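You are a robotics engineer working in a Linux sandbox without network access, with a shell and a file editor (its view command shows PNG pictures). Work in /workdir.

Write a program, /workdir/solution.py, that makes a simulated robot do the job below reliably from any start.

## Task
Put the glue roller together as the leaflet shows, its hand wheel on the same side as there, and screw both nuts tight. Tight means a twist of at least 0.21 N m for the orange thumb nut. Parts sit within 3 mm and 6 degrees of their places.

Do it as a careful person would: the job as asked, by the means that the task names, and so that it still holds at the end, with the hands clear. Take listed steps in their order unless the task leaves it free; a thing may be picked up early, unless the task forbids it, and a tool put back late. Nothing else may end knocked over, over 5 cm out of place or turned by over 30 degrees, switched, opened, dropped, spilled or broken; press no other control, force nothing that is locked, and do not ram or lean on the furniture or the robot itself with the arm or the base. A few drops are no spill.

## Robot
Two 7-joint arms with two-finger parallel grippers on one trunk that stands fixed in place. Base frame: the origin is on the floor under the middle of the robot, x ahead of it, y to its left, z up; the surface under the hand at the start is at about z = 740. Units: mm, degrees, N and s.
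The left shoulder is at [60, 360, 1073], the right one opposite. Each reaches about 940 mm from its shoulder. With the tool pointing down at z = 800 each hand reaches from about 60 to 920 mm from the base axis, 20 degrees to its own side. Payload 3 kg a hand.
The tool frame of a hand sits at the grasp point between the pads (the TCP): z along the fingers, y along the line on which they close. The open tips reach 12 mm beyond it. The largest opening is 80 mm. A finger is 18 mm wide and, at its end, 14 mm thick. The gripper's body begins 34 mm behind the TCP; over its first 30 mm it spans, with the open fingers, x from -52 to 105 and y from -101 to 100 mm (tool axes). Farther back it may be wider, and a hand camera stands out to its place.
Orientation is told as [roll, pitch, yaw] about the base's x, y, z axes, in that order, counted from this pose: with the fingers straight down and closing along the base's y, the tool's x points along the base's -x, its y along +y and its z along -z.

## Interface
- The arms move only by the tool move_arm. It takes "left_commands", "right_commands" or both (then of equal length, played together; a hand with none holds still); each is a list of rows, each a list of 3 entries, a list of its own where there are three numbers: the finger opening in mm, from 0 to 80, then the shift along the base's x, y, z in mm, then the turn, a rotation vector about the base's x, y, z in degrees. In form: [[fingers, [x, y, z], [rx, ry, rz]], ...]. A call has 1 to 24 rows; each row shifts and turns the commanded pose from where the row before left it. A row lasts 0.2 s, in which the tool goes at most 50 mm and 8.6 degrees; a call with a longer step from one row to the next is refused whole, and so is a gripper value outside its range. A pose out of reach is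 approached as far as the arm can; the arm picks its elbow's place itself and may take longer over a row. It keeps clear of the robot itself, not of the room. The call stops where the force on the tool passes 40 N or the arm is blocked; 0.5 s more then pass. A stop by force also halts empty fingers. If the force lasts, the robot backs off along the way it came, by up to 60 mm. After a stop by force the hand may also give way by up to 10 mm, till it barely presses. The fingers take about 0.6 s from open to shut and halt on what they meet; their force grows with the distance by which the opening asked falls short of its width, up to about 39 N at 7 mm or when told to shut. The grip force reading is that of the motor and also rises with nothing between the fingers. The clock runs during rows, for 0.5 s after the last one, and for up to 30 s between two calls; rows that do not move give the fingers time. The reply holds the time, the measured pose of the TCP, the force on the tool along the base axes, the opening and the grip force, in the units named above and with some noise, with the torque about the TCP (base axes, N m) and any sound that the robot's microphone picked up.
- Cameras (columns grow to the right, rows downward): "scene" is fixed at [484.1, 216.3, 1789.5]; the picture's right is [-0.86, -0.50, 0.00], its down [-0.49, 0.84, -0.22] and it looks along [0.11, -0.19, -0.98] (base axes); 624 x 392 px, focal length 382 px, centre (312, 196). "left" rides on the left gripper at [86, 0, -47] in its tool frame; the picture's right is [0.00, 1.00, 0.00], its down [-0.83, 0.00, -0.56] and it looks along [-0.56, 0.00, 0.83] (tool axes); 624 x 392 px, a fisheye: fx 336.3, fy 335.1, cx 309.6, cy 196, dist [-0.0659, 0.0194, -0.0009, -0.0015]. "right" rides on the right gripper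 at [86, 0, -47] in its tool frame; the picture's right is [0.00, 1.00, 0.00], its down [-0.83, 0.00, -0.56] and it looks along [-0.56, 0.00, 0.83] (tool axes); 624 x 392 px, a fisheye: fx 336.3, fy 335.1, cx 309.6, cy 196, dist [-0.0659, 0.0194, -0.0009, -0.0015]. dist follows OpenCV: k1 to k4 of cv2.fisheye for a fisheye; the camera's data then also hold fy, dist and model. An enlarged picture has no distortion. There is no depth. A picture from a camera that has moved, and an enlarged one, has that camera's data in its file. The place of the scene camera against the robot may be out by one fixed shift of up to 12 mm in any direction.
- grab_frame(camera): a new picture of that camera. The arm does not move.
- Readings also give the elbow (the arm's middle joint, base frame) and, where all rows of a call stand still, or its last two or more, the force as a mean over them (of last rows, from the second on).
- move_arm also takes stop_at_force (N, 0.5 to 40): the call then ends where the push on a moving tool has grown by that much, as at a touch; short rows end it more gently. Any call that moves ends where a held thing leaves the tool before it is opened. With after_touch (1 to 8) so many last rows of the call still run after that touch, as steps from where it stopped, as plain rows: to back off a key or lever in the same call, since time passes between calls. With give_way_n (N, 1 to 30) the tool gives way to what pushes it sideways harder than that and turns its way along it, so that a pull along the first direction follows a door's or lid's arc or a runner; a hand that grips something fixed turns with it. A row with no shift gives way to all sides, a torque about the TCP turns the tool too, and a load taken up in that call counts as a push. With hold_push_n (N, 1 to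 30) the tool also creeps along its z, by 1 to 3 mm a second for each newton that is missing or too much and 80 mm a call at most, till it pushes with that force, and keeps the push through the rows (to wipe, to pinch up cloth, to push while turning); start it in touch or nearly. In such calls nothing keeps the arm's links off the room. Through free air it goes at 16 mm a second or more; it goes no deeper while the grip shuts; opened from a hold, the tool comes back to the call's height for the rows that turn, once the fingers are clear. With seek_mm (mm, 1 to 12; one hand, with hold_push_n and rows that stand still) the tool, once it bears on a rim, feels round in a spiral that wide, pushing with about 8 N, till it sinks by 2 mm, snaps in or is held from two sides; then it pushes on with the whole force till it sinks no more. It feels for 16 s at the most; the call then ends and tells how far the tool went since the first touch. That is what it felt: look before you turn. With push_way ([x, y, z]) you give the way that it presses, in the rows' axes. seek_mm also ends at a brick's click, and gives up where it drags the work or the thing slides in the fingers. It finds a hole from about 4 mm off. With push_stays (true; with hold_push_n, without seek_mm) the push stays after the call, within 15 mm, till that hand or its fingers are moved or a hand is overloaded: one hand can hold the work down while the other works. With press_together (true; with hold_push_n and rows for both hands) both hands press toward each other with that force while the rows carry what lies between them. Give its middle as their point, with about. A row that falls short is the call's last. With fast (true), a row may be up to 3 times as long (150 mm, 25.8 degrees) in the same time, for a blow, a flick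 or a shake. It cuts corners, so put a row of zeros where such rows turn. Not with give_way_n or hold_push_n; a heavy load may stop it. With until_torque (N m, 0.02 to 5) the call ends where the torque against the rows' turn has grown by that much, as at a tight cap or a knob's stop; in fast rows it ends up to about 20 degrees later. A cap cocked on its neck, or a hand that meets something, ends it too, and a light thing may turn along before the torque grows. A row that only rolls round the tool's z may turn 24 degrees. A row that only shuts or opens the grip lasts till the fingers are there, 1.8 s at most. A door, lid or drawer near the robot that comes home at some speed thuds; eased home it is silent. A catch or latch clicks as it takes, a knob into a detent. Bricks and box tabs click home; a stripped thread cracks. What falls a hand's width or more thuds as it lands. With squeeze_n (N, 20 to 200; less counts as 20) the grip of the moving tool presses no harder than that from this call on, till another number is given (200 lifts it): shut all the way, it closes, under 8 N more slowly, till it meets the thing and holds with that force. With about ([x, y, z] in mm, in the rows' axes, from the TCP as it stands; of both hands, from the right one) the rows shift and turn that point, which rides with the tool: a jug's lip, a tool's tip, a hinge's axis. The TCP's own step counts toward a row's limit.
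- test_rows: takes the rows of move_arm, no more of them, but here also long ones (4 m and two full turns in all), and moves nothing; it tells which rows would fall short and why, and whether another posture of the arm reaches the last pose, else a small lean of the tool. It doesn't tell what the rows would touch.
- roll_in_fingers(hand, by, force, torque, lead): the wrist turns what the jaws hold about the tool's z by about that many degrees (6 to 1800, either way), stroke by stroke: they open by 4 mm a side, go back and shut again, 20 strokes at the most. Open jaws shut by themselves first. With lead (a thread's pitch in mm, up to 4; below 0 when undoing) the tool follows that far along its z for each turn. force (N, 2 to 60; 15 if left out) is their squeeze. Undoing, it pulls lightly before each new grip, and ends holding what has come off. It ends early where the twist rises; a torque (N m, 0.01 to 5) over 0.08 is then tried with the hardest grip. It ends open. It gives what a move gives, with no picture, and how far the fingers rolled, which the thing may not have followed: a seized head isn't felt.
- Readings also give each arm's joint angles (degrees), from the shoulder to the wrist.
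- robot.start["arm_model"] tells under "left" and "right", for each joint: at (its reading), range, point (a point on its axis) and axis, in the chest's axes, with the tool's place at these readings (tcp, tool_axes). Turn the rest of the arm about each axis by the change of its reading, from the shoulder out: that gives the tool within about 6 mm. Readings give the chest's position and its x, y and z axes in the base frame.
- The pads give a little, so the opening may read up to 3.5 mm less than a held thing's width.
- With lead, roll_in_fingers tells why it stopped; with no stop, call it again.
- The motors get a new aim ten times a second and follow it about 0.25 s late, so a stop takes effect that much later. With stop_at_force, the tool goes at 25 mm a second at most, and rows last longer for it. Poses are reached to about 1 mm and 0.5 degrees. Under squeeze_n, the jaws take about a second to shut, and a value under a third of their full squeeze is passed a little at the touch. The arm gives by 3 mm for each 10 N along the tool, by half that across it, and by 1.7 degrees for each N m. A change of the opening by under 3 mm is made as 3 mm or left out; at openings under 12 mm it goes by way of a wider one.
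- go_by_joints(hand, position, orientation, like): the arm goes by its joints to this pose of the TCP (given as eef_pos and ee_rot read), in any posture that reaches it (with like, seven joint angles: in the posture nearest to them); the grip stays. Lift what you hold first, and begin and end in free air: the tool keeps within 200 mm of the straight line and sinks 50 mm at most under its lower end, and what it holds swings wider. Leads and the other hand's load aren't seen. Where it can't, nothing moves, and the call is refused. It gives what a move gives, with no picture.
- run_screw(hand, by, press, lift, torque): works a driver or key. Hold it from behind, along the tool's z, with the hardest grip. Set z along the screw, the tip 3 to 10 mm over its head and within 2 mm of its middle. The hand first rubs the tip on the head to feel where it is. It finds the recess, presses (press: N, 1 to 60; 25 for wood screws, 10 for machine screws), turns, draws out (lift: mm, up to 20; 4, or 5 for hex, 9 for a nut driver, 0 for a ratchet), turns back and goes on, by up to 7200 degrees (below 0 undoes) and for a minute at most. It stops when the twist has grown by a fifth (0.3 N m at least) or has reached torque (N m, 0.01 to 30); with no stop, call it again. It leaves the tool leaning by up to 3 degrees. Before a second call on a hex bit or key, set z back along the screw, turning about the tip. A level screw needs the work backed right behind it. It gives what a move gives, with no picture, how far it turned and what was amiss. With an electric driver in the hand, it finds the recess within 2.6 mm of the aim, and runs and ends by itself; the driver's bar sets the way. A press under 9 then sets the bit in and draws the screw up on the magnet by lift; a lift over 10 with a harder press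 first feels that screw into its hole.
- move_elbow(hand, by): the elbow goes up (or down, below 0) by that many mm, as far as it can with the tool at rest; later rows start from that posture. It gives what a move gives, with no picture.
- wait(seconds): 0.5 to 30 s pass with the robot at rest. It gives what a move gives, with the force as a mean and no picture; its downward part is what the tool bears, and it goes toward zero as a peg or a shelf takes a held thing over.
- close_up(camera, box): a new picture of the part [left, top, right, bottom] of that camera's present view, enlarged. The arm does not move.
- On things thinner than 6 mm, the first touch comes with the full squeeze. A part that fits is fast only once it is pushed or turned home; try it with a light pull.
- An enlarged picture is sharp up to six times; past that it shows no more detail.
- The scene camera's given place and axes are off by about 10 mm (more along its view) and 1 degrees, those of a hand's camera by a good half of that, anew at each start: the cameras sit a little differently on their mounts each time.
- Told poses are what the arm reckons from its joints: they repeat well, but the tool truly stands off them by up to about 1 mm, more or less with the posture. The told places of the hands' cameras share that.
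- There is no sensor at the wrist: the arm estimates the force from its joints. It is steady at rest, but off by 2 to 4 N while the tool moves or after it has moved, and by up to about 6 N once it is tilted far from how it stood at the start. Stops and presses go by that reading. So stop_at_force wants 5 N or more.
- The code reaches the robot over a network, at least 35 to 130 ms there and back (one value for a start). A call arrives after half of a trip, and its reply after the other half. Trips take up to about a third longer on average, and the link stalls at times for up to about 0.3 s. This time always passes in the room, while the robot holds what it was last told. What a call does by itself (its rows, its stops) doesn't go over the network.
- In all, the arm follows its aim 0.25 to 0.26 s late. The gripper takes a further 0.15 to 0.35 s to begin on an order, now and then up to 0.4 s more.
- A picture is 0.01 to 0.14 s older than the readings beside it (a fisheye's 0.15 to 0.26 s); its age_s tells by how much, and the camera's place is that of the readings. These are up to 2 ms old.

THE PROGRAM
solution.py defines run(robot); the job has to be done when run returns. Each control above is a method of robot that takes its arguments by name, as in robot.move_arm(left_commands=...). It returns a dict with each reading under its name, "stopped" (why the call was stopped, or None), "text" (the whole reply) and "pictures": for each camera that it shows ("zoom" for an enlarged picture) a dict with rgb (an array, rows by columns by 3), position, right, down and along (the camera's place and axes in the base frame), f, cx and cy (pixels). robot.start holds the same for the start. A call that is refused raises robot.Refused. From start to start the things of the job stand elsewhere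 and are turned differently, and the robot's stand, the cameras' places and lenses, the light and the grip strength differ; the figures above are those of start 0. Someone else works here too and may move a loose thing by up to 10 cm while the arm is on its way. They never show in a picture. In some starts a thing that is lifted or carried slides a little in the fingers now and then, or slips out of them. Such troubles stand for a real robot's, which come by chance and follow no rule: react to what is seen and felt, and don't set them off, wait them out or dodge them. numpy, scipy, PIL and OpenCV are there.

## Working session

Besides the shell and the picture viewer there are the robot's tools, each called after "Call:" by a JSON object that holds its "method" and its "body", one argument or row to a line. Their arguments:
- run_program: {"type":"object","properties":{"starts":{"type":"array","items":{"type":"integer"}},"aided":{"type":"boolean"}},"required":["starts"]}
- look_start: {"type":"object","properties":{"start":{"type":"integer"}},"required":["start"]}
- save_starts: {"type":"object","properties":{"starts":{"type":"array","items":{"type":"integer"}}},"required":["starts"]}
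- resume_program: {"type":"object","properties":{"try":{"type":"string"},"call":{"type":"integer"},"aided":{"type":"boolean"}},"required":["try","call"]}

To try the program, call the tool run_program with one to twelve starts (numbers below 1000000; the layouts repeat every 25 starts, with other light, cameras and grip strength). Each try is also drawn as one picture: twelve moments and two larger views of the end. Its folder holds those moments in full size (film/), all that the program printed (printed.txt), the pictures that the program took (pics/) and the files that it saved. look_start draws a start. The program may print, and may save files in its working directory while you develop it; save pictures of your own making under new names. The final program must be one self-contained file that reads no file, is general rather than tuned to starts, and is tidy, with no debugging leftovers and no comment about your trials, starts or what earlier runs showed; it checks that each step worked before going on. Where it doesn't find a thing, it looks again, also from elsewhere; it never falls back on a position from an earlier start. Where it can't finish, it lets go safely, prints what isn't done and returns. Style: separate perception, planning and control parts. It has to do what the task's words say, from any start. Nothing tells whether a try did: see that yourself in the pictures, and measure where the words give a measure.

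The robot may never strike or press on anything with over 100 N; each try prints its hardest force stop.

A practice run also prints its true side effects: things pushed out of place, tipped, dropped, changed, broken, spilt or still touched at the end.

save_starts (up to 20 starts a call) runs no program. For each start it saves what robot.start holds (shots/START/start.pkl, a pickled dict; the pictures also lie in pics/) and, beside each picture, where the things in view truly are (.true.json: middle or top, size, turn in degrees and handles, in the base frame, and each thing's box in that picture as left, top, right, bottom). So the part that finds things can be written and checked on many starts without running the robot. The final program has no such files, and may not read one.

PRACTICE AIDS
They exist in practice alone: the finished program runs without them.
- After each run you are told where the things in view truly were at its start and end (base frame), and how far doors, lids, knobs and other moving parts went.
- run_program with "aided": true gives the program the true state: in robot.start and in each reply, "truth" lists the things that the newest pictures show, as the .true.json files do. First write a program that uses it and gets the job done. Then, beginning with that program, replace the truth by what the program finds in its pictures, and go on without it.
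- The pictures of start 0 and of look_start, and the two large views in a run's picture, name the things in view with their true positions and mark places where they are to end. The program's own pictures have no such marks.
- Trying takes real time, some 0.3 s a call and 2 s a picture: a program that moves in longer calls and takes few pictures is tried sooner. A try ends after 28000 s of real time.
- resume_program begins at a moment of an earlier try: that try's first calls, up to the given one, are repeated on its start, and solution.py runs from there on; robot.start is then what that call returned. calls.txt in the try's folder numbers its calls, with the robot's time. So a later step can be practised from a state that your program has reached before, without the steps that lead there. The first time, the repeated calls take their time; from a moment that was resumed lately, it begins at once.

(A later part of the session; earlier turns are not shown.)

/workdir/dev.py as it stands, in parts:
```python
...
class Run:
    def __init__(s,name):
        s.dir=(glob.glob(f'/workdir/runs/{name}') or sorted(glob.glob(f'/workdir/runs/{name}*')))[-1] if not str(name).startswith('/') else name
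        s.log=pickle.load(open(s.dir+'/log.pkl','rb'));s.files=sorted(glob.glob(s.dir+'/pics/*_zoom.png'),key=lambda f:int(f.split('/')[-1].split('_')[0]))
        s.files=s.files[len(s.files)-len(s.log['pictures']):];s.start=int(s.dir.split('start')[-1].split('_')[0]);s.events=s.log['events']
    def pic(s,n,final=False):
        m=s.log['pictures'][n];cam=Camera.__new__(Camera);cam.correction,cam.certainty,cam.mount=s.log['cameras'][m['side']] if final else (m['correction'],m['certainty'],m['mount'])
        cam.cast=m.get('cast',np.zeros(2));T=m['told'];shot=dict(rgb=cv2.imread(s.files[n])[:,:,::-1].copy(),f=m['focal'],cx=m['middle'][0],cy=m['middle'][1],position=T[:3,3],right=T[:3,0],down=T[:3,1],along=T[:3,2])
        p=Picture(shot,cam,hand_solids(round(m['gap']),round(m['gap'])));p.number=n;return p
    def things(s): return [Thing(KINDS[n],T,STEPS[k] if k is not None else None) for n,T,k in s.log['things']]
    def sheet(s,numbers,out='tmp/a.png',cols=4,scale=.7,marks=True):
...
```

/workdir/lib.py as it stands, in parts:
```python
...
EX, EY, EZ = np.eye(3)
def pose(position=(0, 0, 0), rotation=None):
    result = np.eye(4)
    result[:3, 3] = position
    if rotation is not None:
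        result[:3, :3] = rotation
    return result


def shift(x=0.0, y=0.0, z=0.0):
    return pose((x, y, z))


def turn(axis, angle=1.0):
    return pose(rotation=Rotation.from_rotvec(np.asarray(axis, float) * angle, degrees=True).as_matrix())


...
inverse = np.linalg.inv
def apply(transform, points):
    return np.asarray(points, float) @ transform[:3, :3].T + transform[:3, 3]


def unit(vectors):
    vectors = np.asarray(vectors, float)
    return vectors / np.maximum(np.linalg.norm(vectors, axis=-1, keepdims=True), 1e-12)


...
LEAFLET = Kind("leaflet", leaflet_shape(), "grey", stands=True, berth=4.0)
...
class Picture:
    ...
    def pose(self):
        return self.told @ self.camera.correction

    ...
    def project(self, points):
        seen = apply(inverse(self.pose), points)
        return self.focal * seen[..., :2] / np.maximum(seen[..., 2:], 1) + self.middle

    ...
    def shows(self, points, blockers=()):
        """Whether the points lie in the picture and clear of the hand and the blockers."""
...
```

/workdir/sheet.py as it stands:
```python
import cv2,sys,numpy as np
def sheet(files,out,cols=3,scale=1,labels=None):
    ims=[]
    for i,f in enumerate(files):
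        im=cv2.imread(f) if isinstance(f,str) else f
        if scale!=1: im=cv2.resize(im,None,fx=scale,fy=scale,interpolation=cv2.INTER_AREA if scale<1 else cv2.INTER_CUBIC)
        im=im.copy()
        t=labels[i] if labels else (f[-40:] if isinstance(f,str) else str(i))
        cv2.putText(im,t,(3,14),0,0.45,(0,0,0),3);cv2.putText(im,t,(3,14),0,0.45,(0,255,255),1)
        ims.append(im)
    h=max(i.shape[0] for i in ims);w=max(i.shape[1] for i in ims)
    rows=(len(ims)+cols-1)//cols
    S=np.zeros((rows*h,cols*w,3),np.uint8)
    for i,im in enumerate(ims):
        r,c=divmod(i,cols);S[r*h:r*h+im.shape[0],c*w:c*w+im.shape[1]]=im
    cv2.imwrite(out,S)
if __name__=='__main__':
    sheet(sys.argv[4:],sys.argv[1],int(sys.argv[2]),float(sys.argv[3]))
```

```bash
cd /workdir && python3 summ.py 036 | cut -c1-1500
```

```text
036_start126 calls 788 real 1605 step13 | drag ; drag ; 234:stuck glue trough 2.0/7.3 ; 235:TEXT the right tool went since the first touch: [-2.6, -0.8, -1.9] ; 385:down(nylon bearing) ; 579:UNSEATED bridge bar ; T0.47 ; 686:down(thumb nut) ; T0.49 ; left 0 | low 
036_start130 calls 795 real 1718 step13 | drag ; 394:down(nylon bearing) ; 427:down(nylon bearing) ; T0.80 ; T0.72 ; left 0 | low frame p76:0.54
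036_start131 calls 925 real 1898 step13 | drag ; 260:STOPPED move_arm stopped in row 4 (left hand): the force on the tool passed its limit at 40 N (the readings ar ; drag ; drag ; 378:down(bronze bearing) ; 505:down(nylon bearing) ; 743:down(thumb nut) ; T0.75 ; T0.66 ; left 0 | low 
036_start135 calls 793 real 1735 step13 | drag ; 217:!the bronze bearing is not where it was. ; 290:down(bronze bearing) ; 297:stuck bronze bearing 1.8/15.0 ; 418:down(nylon bearing) ; 539:down(blue cap) ; T0.65 ; T0.70 ; left 0 | low bronze bearing p70:0.00 frame p94:0.51,p151:0.46
036_start138 calls 814 real 1656 step13 | drag ; drag ; 320:down(steel roller) ; 474:down(blue cap) ; 541:down(blue cap) ; T0.56 ; 746:lineup5(thumb nut) ; T0.59 ; left 0 | low frame p146:0.50
036_start148 calls 780 real 1676 step13 | drag ; drag ; drag ; 404:down(nylon bearing) ; 404:!there is no room to put the nylon bearing down. ; 405:down(nylon bearing) ; 413:stuck nylon bearing 2.0/15.0 ; T0.41 ; T0.50 ; left 0 | low 
```

View /workdir/runs/036_start131/film.png

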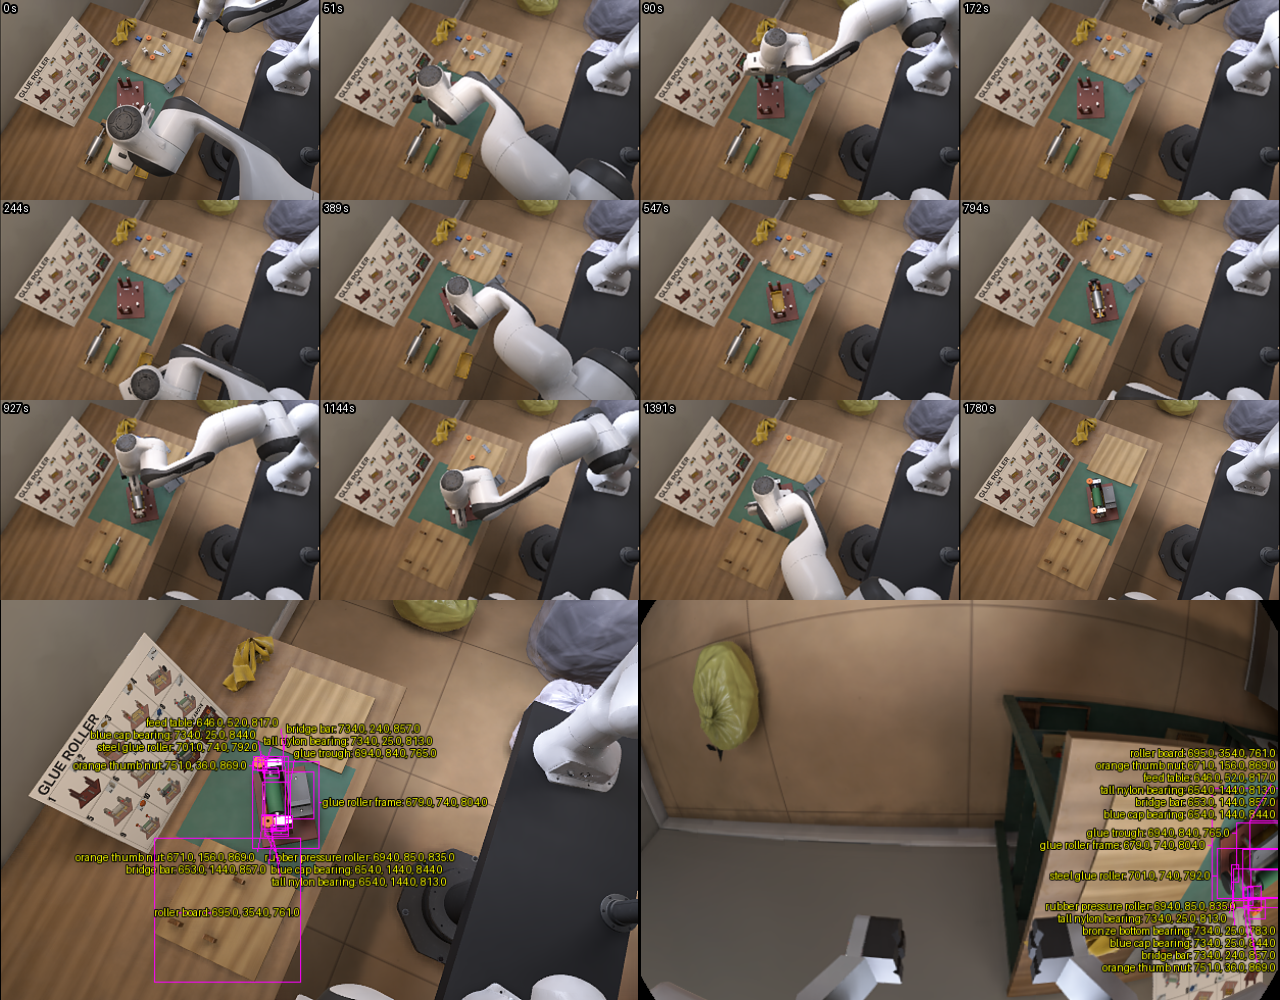

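```bash
cd /workdir && grep -n -A14 '^\[25[2-9] ' runs/036_start131/log.txt | cut -c1-220 | head -40; grep -E '^(25[5-9]|26[0-4]) ' runs/036_start131/moves.txt | cut -c1-260; echo; awk '/^\[5(6[5-9]|[78][0-9]|9[0-9]) /' runs/036_start126/log.txt | cut -c1-200
```

```text
74:[255 421s r421]   best frame p[81] 0.75 seen 1.00 tint 0.93 [701.3 107.7 739.7] [ -0.   -0.  -42.3] n1 moved [-0.3  0.5 -0.3] [-0.  -0.   0.1]
75:[259 426s r424] take -> gap 12.0 F[-1.4 -0.6  0.5] M[ 0.4 -0.3  0.2] tcp[ 72.  -20.9 108.5]
76-[260 428s r426] STOPPED move_arm stopped in row 4 (left hand): the force on the tool passed its limit at 40 N (the readings are from after the stop); the commanded pose is now the mea
77-[265 434s r431]   search frame p[82] 0.80 seen 1.00 tint 0.93 [707.8 102.4 739.8] [ -0.1   0.  -44.1] 
78-[268 441s r437]   search frame p[83] 0.76 seen 0.97 tint 0.83 [708.1 102.5 739.9] [ -0.1   0.  -44. ] 
79-[272 446s r441]   search frame p[84] 0.67 seen 0.96 tint 1.00 [708.1 102.2 740.1] [ -0.1   0.  -44.1] 
80-[272 446s r441]   fit frame p[82, 83, 84] 0.74 seen 0.98 tint 0.93 [708.  102.3 740. ] [ -0.1   0.  -44.1] moved [-0.  -0.1 -0. ] [-0.1  0.  -0. ]
81-[272 446s r441] calibrated [ 3.6  4.  -0.9] [-0.3  0.1  0. ] sd [0.6 0.2 0.2] [0.  0.1 0.2] cast [-3.1 -6.9]
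82-[272 446s r441] drag -> [708.  102.3 -44.1]
83-[272 446s r443] drag [708.  102.3 -44.1] to [690.   82.8 -54.9]
84-[272 446s r443] take frame [695.4  89.4 804. ] left w12 tcp[ 72.  -20.5 108.1] lean 0 open 30 cost 0.7+0.4
85-[279 461s r452]   best frame p[85] 0.73 seen 1.00 tint 0.90 [708.1 102.6 739.7] [ -0.   -0.  -44.1] n1 moved [-0.1  0.3 -0.3] [-0.  -0.   0.1]
86-[283 466s r456] take -> gap 12.0 F[-1.9  0.4  1.2] M[ 0.1 -0.4  0.3] tcp[ 71.9 -19.9 108.2]
87-[290 476s r466]   search frame p[86] 0.79 seen 1.00 tint 0.90 [694.4  85.2 739.9] [ -0.1   0.  -55.6] 
88-[293 483s r471]   search frame p[87] 0.77 seen 0.97 tint 0.87 [694.4  85.2 740.1] [ -0.1   0.  -55.6] 
89-[296 487s r476]   search frame p[88] 0.68 seen 0.96 tint 0.97 [694.3  85.  740. ] [ -0.1  -0.  -55.7] 
256 l 4 [ -0.3   0.9 -15.4] [ 0.1 -0.1  0.3] open 30 {'stop_at_force': 12.0} | at [740.6  44.3 873.1] lag [-0.2  0.2  0. ] [-0.1  0.1  0.2] F [-0.8 -0.2  1.5] M [ 0.2 -0.1  0.2] 0.24 gap 29.8 q [ 32  50 -10  73   9  58  69] 
257 l 5 [  0.   0. -21.] [-0.  0.  0.] open 30 {'stop_at_force': 12.0} | at [740.5  44.  851.9] lag [-0.3 -0.1 -0.2] [-0.1  0.2  0.2] F [ 0.  -0.1  0.8] M [ 0.1 -0.1  0.2] 0.23 gap 29.8 q [31 52 -9 73  9 56 68] 
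258 l 3 [ 0.  0. -4.] [-0.  0.  0.] open 30 {'stop_at_force': 7.0} | at [740.5  43.9 848.4] lag [-0.3 -0.2  0.3] [-0.1  0.1  0.2] F [-1.6 -0.1  0.3] M [ 0.3 -0.3  0.2] 0.23 gap 29.8 q [31 52 -9 72  9 56 68] 
259 l 1 [0 0 0] [0 0 0] open 0 {} | at [740.5  43.8 848.5] lag [-0.3 -0.3  0.4] [-0.1  0.1  0.1] F [-1.4 -0.6  0.5] M [ 0.4 -0.3  0.2] 0.23 gap 12.0 q [31 52 -9 72  9 56 68] 
260 l 4 [  9.3 -16.7   0. ] [-0.  -0.  -2.7] open 0 {'stop_at_force': 32} | at [745.7  37.8 848.3] lag [-4.4 10.4  0.2] [0.1 0.  1.1] F [-2.6  2.3  0.5] M [-0.2 -0.6  0. ] 0.03 gap 12.0 q [31 54 -9 70  8 57 67] stopped in row 4 (le
261 l 1 [0 0 0] [0 0 0] open 30 {} | at [745.7  37.8 848.3] lag [0. 0. 0.] [ 0.  0. -0.] F [-1.7  0.8  0.5] M [-0.  -0.2  0. ] 0.01 gap 29.8 q [31 54 -9 70  8 57 67] 
262 l 8 [ 0.1  0.  40. ] [ 0. -0. -0.] open 30 {'stop_at_force': 12.0} | at [746.   37.9 888. ] lag [ 0.2  0.1 -0.3] [-0. -0.  0.] F [-1.  -0.8 -1.3] M [0.3 0.  0. ] 0.02 gap 29.8 q [31 50 -9 69  8 61 68] 
263 l 8 [-108.5   -1.7  126.5] [-0.1  0.  -6.1] open 30 {} | at [ 637.1   35.8 1014.4] lag [-0.4 -0.4 -0.1] [ 0.1 -0.2 -0.1] F [-0.2 -1.1 -0.9] M [0.2 0.  0.2] 0.18 gap 29.8 q [37 23 -9 96  4 61 67] 

[567 911s r858]   best bridge bar p[129] 0.72 seen 0.83 tint 1.00 [613.3   0.5 898.9] [179.7  -0.1 150.5] n1 moved [-0.1  1.1  0.5] [-0.2 -0.   0.3]
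[567 911s r858]   best frame p[129] 0.66 seen 0.43 tint 0.50 [675.5 -36.1 739.8] [ -0.1  -0.  150.5] n1 moved [ 0.3 -0.1 -0.2] [-0.1 -0.  -0. ]
[567 911s r858] misfit -> [ -0.   -0.2 -24.8] [-0.1 -0.1  0.1]
[571 914s r862]   best bridge bar p[130] 0.75 seen 0.84 tint 1.00 [613.3  -0.1 874. ] [180.    0.3 150.5] n1 moved [-0.1  0.9  0.4] [ 0.  -0.   0.3]
[571 914s r862]   best frame p[130] 0.67 seen 0.37 tint 0.50 [675.6 -36.1 739.9] [ -0.   -0.  150.5] n1 moved [-0.1  0.  -0.1] [-0. -0.  0.]
[571 914s r862] misfit -> [-0.   0.2  0.3] [0.1 0.3 0.1]
[571 914s r862] line_up -> bridge bar lean 9 fall 2.0 open 28 cost 1.5 depth 15.7
[574 919s r866] lower -> 15.7 left 0.4 F[ 0.6 -1.3  1.2]
[579 925s r871]   best frame p[131] 0.67 seen 0.24 tint 0.62 [675.4 -36.1 739.1] [ -0.    0.1 150.3] n1 moved [ 0.2  0.  -0.9] [-0.   0.1 -0.2]
[579 925s r871]   best bridge bar p[131] 0.88 seen 0.83 tint 0.95 [613.    0.8 853.9] [ -1.7  -6.  150.3] n5 moved [ 0.3 -1.1 -1.8] [-1.6 -6.1 -0.1]
[579 925s r871] inspect -> bridge bar False 0.88
[579 925s r877] take bridge bar [612.8  -0.2 855.7] left w60 tcp[  0.   0. -10.] lean 6 open 78 cost 1.9+2.5
[587 946s r889]   best bridge bar p[132] 0.83 seen 0.96 tint 0.81 [612.3  -2.3 857.3] [179.8   0.6 150.4] n1 moved [-0.4 -1.9 -1.7] [ 1.5 -6.6 -0.2]
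[591 952s r894] take -> gap 59.2 F[0.1 0.5 1.2] M[-0.1  0.1  0.1] tcp[ -0.1   0.1 -10.1]
[595 956s r898]   best bridge bar p[133] 0.85 seen 0.86 tint 0.67 [612.8  -2.6 897. ] [-180.     0.6  150.1] n1 moved [-0.2  0.1  2.2] [-0.2 -0.5  0.1]
[595 956s r898] pick_up -> gap 59.2 F[ 0.7 -1.  -4.5] M[-0.1  0.  -0.1] tcp[ -0.1   0.1 -12.3] [  -0.2 -179.5   -0.3] x[-0.9  0.5 -0. ]
[598 958s r901]   best bridge bar p[134] 0.84 seen 0.86 tint 0.70 [612.7  -0.3 899. ] [-180.     0.3  150.1] n1 moved [-0.1  0.   0.1] [-0.2 -0.3  0.1]
[598 958s r901]   best frame p[134] 0.85 seen 0.51 tint 0.93 [674.8 -38.3 739.8] [ -0.   -0.  150.3] n1 moved [-0.5  2.2 -0.2] [-0. -0.  0.]
[598 958s r901] misfit -> [ -0.4  -2.5 -24.5] [0.1 0.1 0.2]
```

```bash
cd /workdir && awk '/^\[(39[0-9]|4[0-3][0-9]) /' runs/036_start148/log.txt | cut -c1-220
```

```text
[391 657s r648]   best frame p[100] 0.75 seen 0.35 tint 1.00 [655.9   2.8 740.1] [ -0.1   0.  -86.5] n1 moved [-0.1  0.2  0.1] [-0.1  0.  -0. ]
[391 657s r648]   best nylon bearing p[100] 0.77 seen 0.75 tint 0.85 [651.5  74.7 814.1] [ -0.2  -0.1 -86.6] n14 moved [-0.1 -0.2  0.5] [-0.1 -0.1 -0.1]
[391 657s r648] inspect -> nylon bearing True 0.77
[391 657s r648] STATE step4
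[391 657s r648] take nylon bearing [ 810.  -133.2  754.5] right w36 tcp[-13.3   0.   17.7] lean 26 open 54 cost 3.3+2.5
[396 668s r657]   best nylon bearing p[101] 0.63 seen 1.00 tint 1.00 [ 811.2 -135.9  750.7] [ -2.1  80.4 106.9] n1 moved [ 3.  -0.2 -3.9] [-0.3  4.4 -0.2]
[400 674s r660] take -> gap 35.4 F[ 0.  -0.5  0. ] M[0.1 0.1 0.1] tcp[-13.4  -0.7  17. ]
[404 678s r665]   best nylon bearing p[102] 0.61 seen 0.89 tint 1.00 [ 810.8 -136.8  791.2] [ -3.3  82.  105.5] n1 moved [ 0.9 -0.5 -1. ] [ 0.3  1.6 -0.1]
[404 678s r665] pick_up -> gap 35.4 F[0.9 0.1 1.3] M[-0.   0.2 -0.3] tcp[-14.8  -0.1  17.6] [ -0.2 -51.7   0.2] x[-0.   0.1 -1. ]
[404 678s r665] put_down nylon bearing
[405 680s r666] put_down nylon bearing
[412 696s r681] STOPPED move_arm stopped in row 5 (right hand): touch
[413 697s r684] STOPPED move_arm stopped in row 4 (right hand): touch
[413 697s r684] lower -> 15.0 left 2.0 F[0.9 0.7 3.4]
[415 701s r687] put_down -> [ 781.5 -373.3  833.3]
[420 712s r695]   search frame p[103] 0.71 seen 0.78 tint 0.94 [656.6   2.8 740.3] [  0.    0.  -86.5] 
[424 720s r700]   search frame p[104] 0.72 seen 0.72 tint 1.00 [656.4   2.5 739.8] [ -0.1   0.1 -86.4] 
[428 725s r704]   search frame p[105] 0.70 seen 0.73 tint 0.92 [656.2   2.8 739.3] [ -0.    0.  -86.6] 
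[428 725s r705]   fit frame p[103, 104, 105] 0.70 seen 0.74 tint 0.93 [656.3   2.7 740. ] [ -0.1   0.  -86.5] moved [ 0.  -0.1 -0. ] [-0.1  0.  -0. ]
[428 725s r705] calibrated [-0.6  2.6 -9. ] [-0.   0.2 -0.3] sd [0.5 0.2 0.2] [0.  0.1 0.2] cast [4.7 6.2]
[428 725s r705] patches 
[434 738s r714] patches grey 803,-371 a550 | grey 795,-521 a1008 | white 792,-371 a1102
```

```bash
cd /workdir && grep -E 'drag' runs/036_start131/log.txt | cut -c1-200; grep "'stop_at_force': 32" runs/036_start*/moves.txt | cut -c1-250; cat > tmp/t2.py <<'E'
import sys;sys.path.insert(0,'/workdir')
from dev import *
r=Run('036_start131');r.sheet([77,78,79,80,81,82,83,84],cols=4,scale=.55,marks=False)
E
./py tmp/t2.py
```

```text
[221 358s r374] drag [757.3  91.6 -63. ] to [697.1 106.5 -43.2]
[248 406s r410] drag -> [701.2 107.1 -42.4]
[248 406s r412] drag [701.2 107.1 -42.4] to [713.5  92.2 -45. ]
[272 446s r441] drag -> [708.  102.3 -44.1]
[272 446s r443] drag [708.  102.3 -44.1] to [690.   82.8 -54.9]
[296 487s r476] drag -> [694.4  85.1 -55.7]
[296 487s r478] STATE dragged
runs/036_start126/moves.txt:162 l 20 [-63.4  69.7   0. ] [ -0.    0.  -20.5] open 0 {'stop_at_force': 32} | at [636.6  16.6 848.3] lag [ 2.1 -3.4  0.2] [-0.4  0.  -0.1] F [10.8 -5.4 -2.1] M [0.1 0.  0.2] 0.25 gap 11.8 q [ 21  38  11  99  -9  44 -72] 
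runs/036_start126/moves.txt:185 r 12 [-37.9 -18.6   0. ] [  0.    0.  -10.2] open 0 {'stop_at_force': 32} | at [727.2 -91.4 848.1] lag [ 4.2 -5.  -0. ] [ 0.1 -0.2 -1.1] F [10.8 -5.3  0.4] M [ 0.3 -0.2 -0.3] -0.31 gap 12.2 q [ 19  45   4  85  -4  50 -
runs/036_start130/moves.txt:201 l 24 [-81.7  -6.6   0. ] [ 0.  -0.  19.5] open 0 {'stop_at_force': 32} | at [691.1  50.1 847.8] lag [44.6 10.6 -0.3] [-0.   0.1 -9.5] F [13.1  8.7  0.3] M [-0.2  0.3  0.6] 0.59 gap 12.0 q [21 43  6 89 -5 48 25] 
runs/036_start130/moves.txt:202 l 11 [-40.   -3.8   0. ] [ 0.  -0.  10.6] open 0 {'stop_at_force': 32} | at [651.1  45.5 847.6] lag [ 4.6  6.  -0.5] [ 0.  -0.1  1.1] F [11.8  8.7 -0.7] M [ 0.3 -0.1  0.5] 0.51 gap 11.8 q [24 37  4 99 -4 44 37] 
runs/036_start131/moves.txt:234 l 16 [-75.8  -5.7   0. ] [ 0.  0. 20.] open 0 {'stop_at_force': 32} | at [634.1 140.5 848.3] lag [3.7 0.9 0.2] [-0.1  0.1  0.8] F [14.6 -0.5 -0.6] M [0.7 0.2 0.4] 0.36 gap 12.0 q [  9  30  13 113 -10  38  75] 
runs/036_start131/moves.txt:260 l 4 [  9.3 -16.7   0. ] [-0.  -0.  -2.7] open 0 {'stop_at_force': 32} | at [745.7  37.8 848.3] lag [-4.4 10.4  0.2] [0.1 0.  1.1] F [-2.6  2.3  0.5] M [-0.2 -0.6  0. ] 0.03 gap 12.0 q [31 54 -9 70  8 57 67] stopped in 
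runs/036_start131/moves.txt:284 l 10 [-30.8 -25.3   0. ] [ -0.   -0.  -10.9] open 0 {'stop_at_force': 32} | at [718.3  14.7 848.2] lag [3.5 2.2 0.1] [ 0.1 -0.3 -0.5] F [9.4 2.7 0. ] M [-0.  -0.3 -0.2] -0.17 gap 11.8 q [ 43  52 -21  76  20  56  53] 
runs/036_start135/moves.txt:165 l 24 [-113.6   20.2    0. ] [-0.  -0.  31.2] open 0 {'stop_at_force': 32} | at [638.2  55.  848.5] lag [3.  0.3 0.4] [ 0.  -0.2  0.7] F [12.2 -3.  -0.6] M [-0.1  0.1  0. ] 0.04 gap 12.0 q [ 44  36 -18 103  15  43  47] 
runs/036_start138/moves.txt:173 l 4 [-10.  16.   0.] [0.  0.  3.7] open 0 {'stop_at_force': 32} | at [726.3  61.4 848.4] lag [ 0.5 -6.2  0.3] [-0.1 -0.2 -0. ] F [ 10.2 -12.1  -1.6] M [0.3 0.5 0.2] 0.25 gap 12.0 q [21 47  4 81 -4 52 29] 
runs/036_start138/moves.txt:198 l 20 [-97.2  -9.2   0. ] [ 0.   0.  27.2] open 0 {'stop_at_force': 32} | at [632.1  53.7 847.9] lag [ 3.4  1.4 -0.2] [ 0.  -0.2  0.8] F [11.   0.8  0. ] M [0.1 0.  0.6] 0.59 gap 12.2 q [ 37  34  -9 105   8  41  55] 
runs/036_start148/moves.txt:172 l 12 [-56.1  10.4   0. ] [ 0.   0.  15.2] open 0 {'stop_at_force': 32} | at [703.9  65.  848.3] lag [ 3.  -0.6  0.2] [ 0.  -0.2  0.5] F [12.4 -3.7 -0.5] M [0.1 0.3 0.3] 0.3 gap 12.0 q [31 44 -8 88  7 49 48] 
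runs/036_start148/moves.txt:198 r 24 [-94.1 -16.    0. ] [ -0.   -0.  -24.9] open 0 {'stop_at_force': 32} | at [682.7 -81.1 847.3] lag [47.   3.9 -0.8] [-0.  -0.4 11.8] F [ 8.6 -4.5  4.3] M [ 0.   0.1 -0.3] -0.35 gap 12.2 q [19 39  6 96 -5 45 25] 
runs/036_start148/moves.txt:199 r 9 [-43.2  -7.3   0. ] [  0.   -0.  -12.2] open 0 {'stop_at_force': 32} | at [638.8 -85.6 846.9] lag [ 3.1 -0.6 -1.2] [-0.1 -0.3 -0.3] F [ 7.6 -0.1  0.6] M [-0.1 -0.1 -0.2] -0.19 gap 12.4 q [ 22  33   4 107  -3  40  3
runs/036_start148/moves.txt:221 r 12 [-52.4  24.3   0. ] [ 0.  -0.  16.1] open 0 {'stop_at_force': 32} | at [629.1  73.1 847.5] lag [ 4.9 -4.4 -0.6] [ 0.  -0.1 -0.1] F [10.8 -3.6  2.8] M [-0.   0.1  0.1] 0.05 gap 12.0 q [42 45 -6 86  6 50 31] 
```

View /workdir/tmp/a.png

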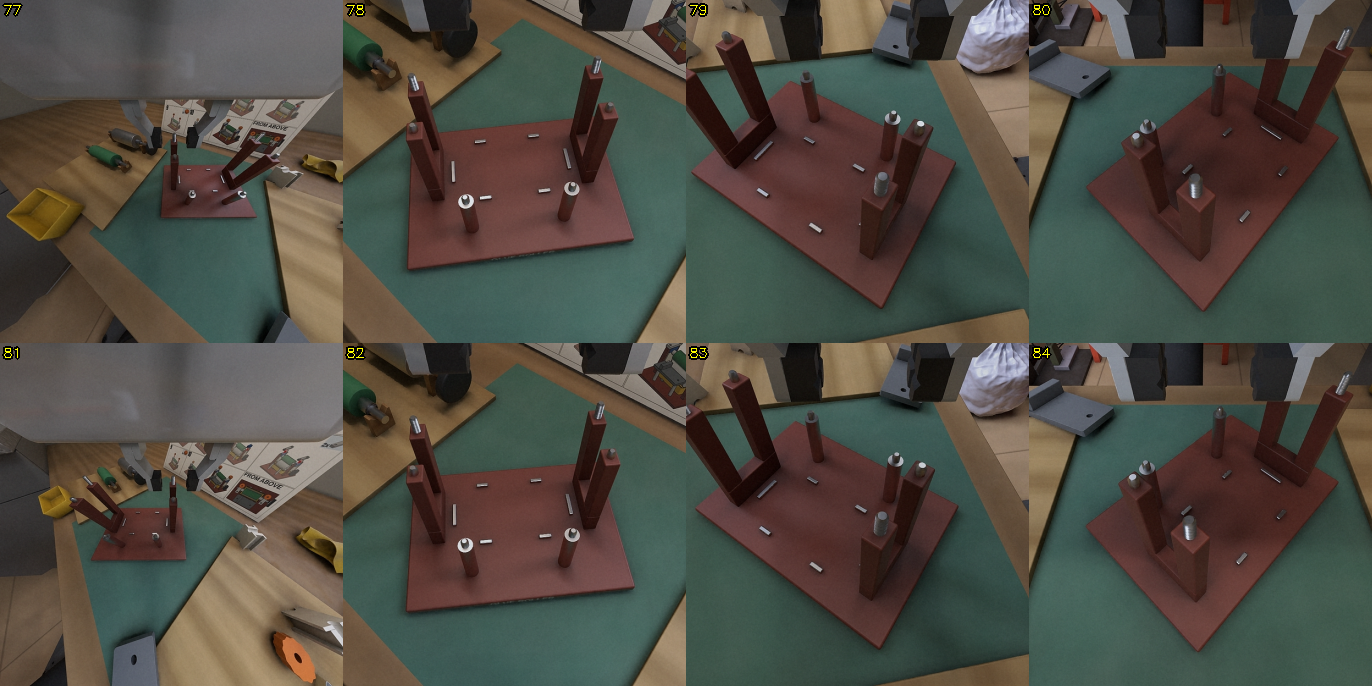

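```bash
cd /workdir && grep -n -B2 -A16 '^LEAFLET' src/10_parts.py | head -60; ls runs | awk -F_ '{print $2}' | sort | uniq -c | sort -k2 -V | tr '\n' ' '
```

```text
214-    *[Grip(EX, [((x - 6, y - 7.9, 88), (x + 6, y + 7.9, POST_TOP))], (17,), angles=(0, -15, 15, -30, 30))
215-      for x in SIDES for y in (-POST_Y, POST_Y)]))
216:LEAFLET = Kind("leaflet", leaflet_shape(), "grey", stands=True, berth=4.0)
217-BEARING_BOARD = Kind("bearing board", board_shape(()), twins=HALF_TURN, stands=True)
218-ROLLER_BOARD = Kind("roller board", board_shape(((2, 36), (90, 42))), stands=True)
219-TROUGH = Kind("glue trough", trough_shape(), "gold", HALF_TURN, (
220-    Grip(EY, [((-50, -28.75, 1), (50, 28.75, 29.7))], (12, 16, 22), (0, -10, 10, -18, 18, -30, 30)),
221-    Grip(EZ, [((-50, y - 2, 0), (50, y + 2, 29.7)) for y in (-26.8, 26.8)], (10, 14), (0, -15, 15), COARSE)))
222-BRONZE = bearing_kind("bronze bearing", "gold", 18, True, False)
223-NYLON = bearing_kind("nylon bearing", "white", 43, True, True)
224-CAP = bearing_kind("blue cap", "blue", 17.25, False, True)
225-STEEL = roller_kind("steel roller", "grey", 22, True, 6.0)
226-RUBBER = roller_kind("rubber roller", "green", 18, False, 2.0)
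227-BAR = Kind("bridge bar", bar_shape(), "grey", BOX_TURNS, (
228-    Grip(EX, [((-9, -28, -4), (9, 28, 4))], (2.5, 3.8, 5.3, 6.3, 8, 11), (0, -8, 8, -16, 16)),
229-    Grip(EY, [((-7, -30, -4), (7, 30, 4))], (2.5, 3.8, 5.3, 6.3, 8, 11)),
230-    Grip(EZ, [((-9, -30, -4), (9, 30, 4))], (9, 14), (0, -12, 12), COARSE)), faint=-0.05)
231-NUT = Kind("thumb nut", nut_shape(), "orange", tuple(turn(EZ, angle) for angle in range(0, 360, 30)), (
232-    Grip(EY, [((-5, -14.5, 6), (5, 14.5, 17))], (4, 6.5, 9, 11, 14)),
      4 start0       5 start1       3 start2       1 start3       6 start4      11 start5       3 start6       1 start7       1 start8       1 start9      12 start10       1 start11       1 start12       1 start13       1 start14       1 start15       4 start16       1 start17       1 start18       2 start19       1 start20       1 start21       1 start22       5 start23       2 start24       1 start126       1 start130       1 start131       1 start135       1 start138       1 start148 
```

```bash
cd /workdir && cat src/10_parts.py
```

```text
# ======================================================================================
# The kit: shapes, where they may be gripped, and the leaflet's steps
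# ======================================================================================
TABLE_TOP = 740.0
BOARD_THICKNESS = 8.0
UPRIGHT_X, POST_Y, POST_TOP, STUD_TOP = 72.0, 20.5, 112.8, 128.0
FINGER_TIP = 12.3
FULL_OPENING = 80.0


def frame_shape():
    """Origin on the table under the rollers' middle; x points to the hand wheel, y away from the feed."""
    shape = Shape(3, 1.2)
    shape.prism(rectangle(-100, 100, -88, 52), 0, 10)
    for side in (-1, 1):
        low, high = side * UPRIGHT_X - 6, side * UPRIGHT_X + 6
        shape.bevel = 1.2
        shape.walls([(-28.4, 10), (28.4, 10), (28.4, POST_TOP), (12.6, POST_TOP), (12.6, 34),
                     (-12.6, 34), (-12.6, POST_TOP), (-28.4, POST_TOP)], low, high, ALONG_X)
        for y0, y1, top in ((-28.4, 28.4, 34), (-28.4, -12.6, POST_TOP), (12.6, 28.4, POST_TOP)):
            shape.block(rectangle(y0, y1, 10, top), low, high, ALONG_X)
        shape.bevel = 0
        shape.lathe([(6, 10), (6, 65)], shift(side * 42, -58), 24)
        for x, y, foot, top in ((UPRIGHT_X, -POST_Y, POST_TOP, 120), (UPRIGHT_X, POST_Y, POST_TOP, STUD_TOP),
                                (42, -58, 65, 72.6)):
            shape.lathe([(3, foot), (3, top - 1.85), (1.87, top)], shift(side * x, y), 16)
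        shape.bevel = 0.7
        for x, y, dx, dy in ((27.1, -32.5, 5.8, 1.4), (27.1, 32.5, 5.8, 1.4), (56.5, 0, 1.4, 11.9)):
            shape.prism(rectangle(side * x - dx, side * x + dx, y - dy, y + dy), 10, 12.8)
    return shape.finish()


def board_shape(cradles):
    shape = Shape(4, 1.0)
    shape.prism(rectangle(-125, 125, -130, 130), 0, BOARD_THICKNESS)
    shape.spacing, shape.bevel = 3, 0.5
    for x, (y, top) in itertools.product((-82, 62), cradles):
        shape.walls([(y - 14, 8), (y + 14, 8), (y + 14, top), (y + 11, top), (y, top - 11),
                     (y - 11, top), (y - 14, top)], x - 5, x + 5, ALONG_X)
        for side in (-1, 1):
            shape.block([(y, 8), (y + 14 * side, 8), (y + 14 * side, top), (y + 11 * side, top),
                         (y, top - 11)], x - 5, x + 5, ALONG_X)
    return shape.finish()


def leaflet_shape():
    shape = Shape(6)
    panel = shift(z=5) @ turn(EX, 60)
    shape.prism(rectangle(-210, 210, 0, 300), -3, 0, panel)
    for y in (8.3, 95.9, 181, 269):
        shape.edge((-201.6, y, 0), (201.6, y, 0), EZ, EZ, panel, drawn=True)
    for x in np.arange(-2, 3) * 100.8:
        shape.edge((x, 8.3, 0), (x, 269, 0), EZ, EZ, panel, drawn=True)
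    shape.block([(3, 0), (170, 0), (150, 260)], -208, 208, ALONG_X)
    return shape.finish()


def bearing_shape(height, groove_above, groove_below):
    shape = Shape(1.2, 0.2)
    half, radius = height / 2, 5.43
    below = arc((0, -half), radius, 180, 0, 11) if groove_below else []
    above = arc((0, half), radius, 0, -180, 11) if groove_above else []
    for low, high, width in ((-9.6, -6.6, 18), (6.6, 9.6, 18), (-6.6, 6.6, 12)):
        shape.walls([(-width, -half), *below, (width, -half), (width, half), *above, (-width, half)],
                    low, high, ALONG_X, rims=(width > 12, width > 12))
        for outline in (rectangle(-width, -radius, -half, half), rectangle(radius, width, -half, half),
                        rectangle(-width, width, radius * groove_below - half, half - radius * groove_above)):
            shape.block(outline, low, high, ALONG_X)
    return shape.finish()


def bar_shape():
    shape = Shape(1.2, 0.2)
    shape.prism(rectangle(-9, 9, -30, 30, 2), -4, 4)
    for y, side in itertools.product((-POST_Y, POST_Y), (-1, 1)):
        shape.rim(circle((0, y), 3.65, 20), 4 * side, side * EZ)
    return shape.finish()


def nut_shape():
    shape = Shape(1.2)
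    radii = np.tile([13.87, 14.39, 15, 14.39], 12)
    shape.walls(radii[:, None] * circle((0, 0), 1, 48), 6, 17)
    shape.block(circle((0, 0), 14.3, 12), 6, 17)
    shape.lathe([(8, 0), (8, 6)], rims=(True, False))
    shape.rim(circle((0, 0), 3.4, 20), 17, EZ)
    shape.rim(circle((0, 0), 3.4, 20), 0, -EZ)
    return shape.finish()


def feed_table_shape():
    shape = Shape(2, 0.4)
    shape.prism(rectangle(-56, 56, -26, 26, 3), 0, 8)
    shape.prism(rectangle(-33, -21, -24, 24), 8, 24)
    for x in (-42, 42):
        shape.rim(circle((x, 0), 3.6, 20), 8, EZ)
        shape.rim(circle((x, 0), 3.6, 20), 0, -EZ)
    return shape.finish()


def trough_shape():
    shape = Shape(2.5, 1.0)
    shape.walls(rectangle(-53.8, 53.8, -28.75, 28.75, 4.2), 1, 29.7)
    shape.rim(rectangle(-51.3, 51.3, -26.3, 26.3, 3), 29.7, EZ)
    shape.block(rectangle(-52, 52, -27, 27, 3), 0, 2)
    for side in (-1, 1):
        shape.block([(-50, side * 28.75), (50, side * 28.75), (53, side * 26.3), (-53, side * 26.3)], 1, 29.7)
        shape.block([(side * 53.8, -25), (side * 53.8, 25), (side * 51.3, 28), (side * 51.3, -28)], 1, 29.7)
    return shape.finish()


def roller_shape(radius, hand_wheel):
    shape = Shape(2.5)
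    shape.lathe([(radius, -45), (radius, 45)], ALONG_X, 48)
    for place, end in ((ALONG_X, 92 if hand_wheel else 86), (turn(EZ, 180) @ ALONG_X, 86)):
        shape.lathe([(8, 45), (8, 61)], place, 24)
        shape.lathe([(5, 61), (5, end)], place, 24)
    if hand_wheel:
        shape.lathe([(9, 92), (9, 100)], ALONG_X, 24)
        shape.bevel = 2.0
        shape.lathe([(25, 100), (25, 112)], ALONG_X, 48)
    return shape.finish()


@lru_cache(maxsize=None)
def hand_solids(inner, outer):
    """The hand in the tool frame, with the room that its fingers sweep between two openings."""
    def layers(*sections):
        return [(x, y, z) for x0, x1, y0, y1, z in sections for x, y in rectangle(x0, x1, y0, y1)]

    inner, outer = inner / 2, outer / 2
    bodies = [layers((-18, 18, -98, 98, -34), (-20, 20, -103, 103, -44), (-28, 28, -100, 100, -105)),
              layers((-52, -28, -17, 17, -83), (-52, -28, -17, 17, -45)),
              [(x, y, z) for x, z in ((74, -62), (92, -47), (100, -47), (112, -68), (92, -84)) for y in (-17, 17)],
              [(x, y, z) for x, z in ((28, -88), (28, -100), (85, -78), (80, -67)) for y in (-6, 6)],
              [(x, y, z) for x, y in circle((0, 0), 50, 12) for z in (-105, -260)]]
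    for side in (-1, 1):
        bodies += [layers((-9, 9, side * inner, side * (outer + 14.5), FINGER_TIP),
                          (-9, 9, side * inner, side * (outer + 14.5), -5)),
                   layers((-9, 9, side * (inner + 2), side * (outer + 14.5), -5),
                          (-11, 11, side * (inner + 2), side * (outer + 26.5), -23),
                          (-11, 11, side * (inner + 2), side * (outer + 26.5), -34))]
    return Solids(bodies)


@dataclass(eq=False)
class Grip:
    """A pair of faces for the pads: boxes between them, in the part's frame, and the ways to take them."""
    axis: np.ndarray
    boxes: list
    bites: tuple
    offsets: tuple = (0,)
    angles: tuple = tuple(range(0, 360, 10))


@dataclass(eq=False)
class Kind:
    """A sort of thing. twins are the turns that leave it the same, berth is extra room kept round it,
    its weight (N) acts at x = balance, and faint allows for edges that show poorly or, below 0,
    are so few that they are easily matched by chance."""
    name: str
    shape: Shape
    colour: str = None
    twins: tuple = (np.eye(4),)
    grips: tuple = ()
    stands: bool = False
    rolls: bool = False
    berth: float = 0.0
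    weight: float = 0.5
    balance: float = 0.0
    faint: float = 0.0


@dataclass(eq=False)
class Step:
    """One part's seat in the frame, how far above it the part is lined up, how far it may slide home,
    and how far along x it keeps aside in its slot to pass a roller's shoulder."""
    kind: Kind
    seat: np.ndarray
    entry: float
    fall: float = 0.0
    aside: float = 0.0


COARSE = tuple(range(0, 360, 15))
HALF_TURN = (np.eye(4), turn(EZ, 180))
BOX_TURNS = HALF_TURN + (turn(EX, 180), turn(EY, 180))


def bearing_kind(name, colour, height, groove_above, groove_below):
    half = height / 2
    flanges = [((x - 1.5, -18, -half), (x + 1.5, 18, half)) for x in (-8.1, 8.1)]
    grips = (Grip(EX, [((-9.6, -18, -half), (9.6, 18, half))], (7.5, 10.3, 14, 19), (0, -6, 6)),
             Grip(EY, flanges, (7.5, 10, 12, 14, 19), (0, -5, 5, -9, 9)),
             Grip(EZ, [((-6, y - 3, -half), (6, y + 3, half)) for y in (-9, 9)], (10, 14), (0, -7, 7), COARSE))
    twins = BOX_TURNS if groove_above == groove_below else HALF_TURN
    return Kind(name, bearing_shape(height, groove_above, groove_below), colour, twins, grips)


def roller_kind(name, colour, radius, hand_wheel, weight):
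    grip = Grip(EY, [((-45, -radius, -5), (45, radius, 5))], (13.8,), (0, -10, 10, -16, 16, -24, 24),
                (0, -10, 10, -20, 20, -30, 30))
    twins = [turn(EX, angle) @ flip for angle in (0, -10, 10, -20, 20, -30, 30)
             for flip in HALF_TURN[:1 if hand_wheel else 2]]
    return Kind(name, roller_shape(radius, hand_wheel), colour, tuple(twins), (grip,), rolls=True,
                weight=weight, balance=8.0 * hand_wheel, faint=0.08)


SIDES = (-UPRIGHT_X, UPRIGHT_X)
FRAME = Kind("frame", frame_shape(), "red", stands=True, grips=(
    *[Grip(EY, [((x - 6, -28.4, 88), (x + 6, 28.4, POST_TOP))], (22,), angles=(0, -10, 10, -20, 20)) for x in SIDES],
    *[Grip(EX, [((x - 6, y - 7.9, 88), (x + 6, y + 7.9, POST_TOP))], (17,), angles=(0, -15, 15, -30, 30))
      for x in SIDES for y in (-POST_Y, POST_Y)]))
LEAFLET = Kind("leaflet", leaflet_shape(), "grey", stands=True, berth=4.0)
BEARING_BOARD = Kind("bearing board", board_shape(()), twins=HALF_TURN, stands=True)
ROLLER_BOARD = Kind("roller board", board_shape(((2, 36), (90, 42))), stands=True)
TROUGH = Kind("glue trough", trough_shape(), "gold", HALF_TURN, (
    Grip(EY, [((-50, -28.75, 1), (50, 28.75, 29.7))], (12, 16, 22), (0, -10, 10, -18, 18, -30, 30)),
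    Grip(EZ, [((-50, y - 2, 0), (50, y + 2, 29.7)) for y in (-26.8, 26.8)], (10, 14), (0, -15, 15), COARSE)))
BRONZE = bearing_kind("bronze bearing", "gold", 18, True, False)
NYLON = bearing_kind("nylon bearing", "white", 43, True, True)
CAP = bearing_kind("blue cap", "blue", 17.25, False, True)
STEEL = roller_kind("steel roller", "grey", 22, True, 6.0)
RUBBER = roller_kind("rubber roller", "green", 18, False, 2.0)
BAR = Kind("bridge bar", bar_shape(), "grey", BOX_TURNS, (
    Grip(EX, [((-9, -28, -4), (9, 28, 4))], (2.5, 3.8, 5.3, 6.3, 8, 11), (0, -8, 8, -16, 16)),
    Grip(EY, [((-7, -30, -4), (7, 30, 4))], (2.5, 3.8, 5.3, 6.3, 8, 11)),
    Grip(EZ, [((-9, -30, -4), (9, 30, 4))], (9, 14), (0, -12, 12), COARSE)), faint=-0.05)
NUT = Kind("thumb nut", nut_shape(), "orange", tuple(turn(EZ, angle) for angle in range(0, 360, 30)), (
    Grip(EY, [((-5, -14.5, 6), (5, 14.5, 17))], (4, 6.5, 9, 11, 14)),
    Grip(EZ, [((-6, -6, 0), (6, 6, 17))], (9, 13), angles=(0,))))
FEED_TABLE = Kind("feed table", feed_table_shape(), "grey", grips=(
    Grip(EX, [((-33, -24, 8), (-21, 24, 24))], (12.5, 9), (0, -8, 8, -14, 14)),
    Grip(EY, [((-53, -26, 0), (53, 26, 8))], (6.3, 8, 12), (0, -12, 12, 24, -40)),
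    Grip(EZ, [((-18, -26, 0), (53, 26, 8))], (12, 18), (0, -16, 16), COARSE)))

STEPS = [Step(TROUGH, shift(z=10), 7),
         *[Step(BRONZE, shift(x, 0, 43), 82, fall=46) for x in SIDES],
         Step(STEEL, shift(z=52), 13),
         *[Step(NYLON, shift(x, 0, 73.5), 64, fall=5, aside=0.5 * np.sign(x)) for x in SIDES],
         Step(RUBBER, shift(z=95), 13),
         *[Step(CAP, shift(x, 0, 103.6), 21, fall=10, aside=0.5 * np.sign(x)) for x in SIDES],
         *[Step(BAR, shift(x, 0, POST_TOP + 4), 18, fall=2) for x in SIDES],
         *[Step(NUT, shift(x, POST_Y, POST_TOP + 8), 10) for x in SIDES],
         Step(FEED_TABLE, shift(0, -58, 65), 10.5, fall=2)]


@dataclass(eq=False)
class Thing:
    kind: Kind
    pose: np.ndarray
    step: Step = None

    @property
    def centre(self):
        return apply(self.pose, self.kind.shape.centre)

    @property
    def solids(self):
        return self.kind.shape.solids
```

```bash
cd /workdir && cat > tmp/leaf.py <<'E'
import sys;sys.path.insert(0,'/workdir')
from dev import *
import os
ims=[];labels=[]
panel = shift(z=5) @ turn(EX, 60)
for n in range(25):
    ds=[d for d in sorted(glob.glob(f'/workdir/runs/*_start{n}')) if os.path.exists(d+'/log.pkl')]
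    for d in ds[::-1]:
        try:
            r=Run(d);L=[t for t in r.things() if t.kind is LEAFLET][0]
            if not any(e['what']=='search' and e.get('kind')=='leaflet' for e in r.events): continue
            best=None
            u,v=np.meshgrid(np.linspace(0,202,404),np.linspace(96,8,176));P=apply(L.pose@panel,np.stack([u,v,0*u],-1))
            for k in range(min(len(r.files),90)):
                m=r.log['pictures'][k]
                if m['radius']<100: continue
                p=r.pic(k,True);Q=P[::20,::20].reshape(-1,3);s=p.shows(Q).mean()*(apply(inverse(p.pose),Q)[:,2]>50).all()
                sc=s**4/np.linalg.norm(p.eye-Q.mean(0))*abs(unit(p.eye-Q.mean(0))@(L.pose@panel)[:3,2])
                if best is None or sc>best[0]: best=(sc,p)
            p=best[1];ims.append(cv2.remap(p.rgb[:,:,::-1],p.project(P).astype(np.float32),None,cv2.INTER_CUBIC));labels.append(str(n));break
        except Exception as e: print(n,d,repr(e))
sheet(ims,'tmp/a.png',4,0.85,labels)
E
./py tmp/leaf.py
```

```text
(no output)
```

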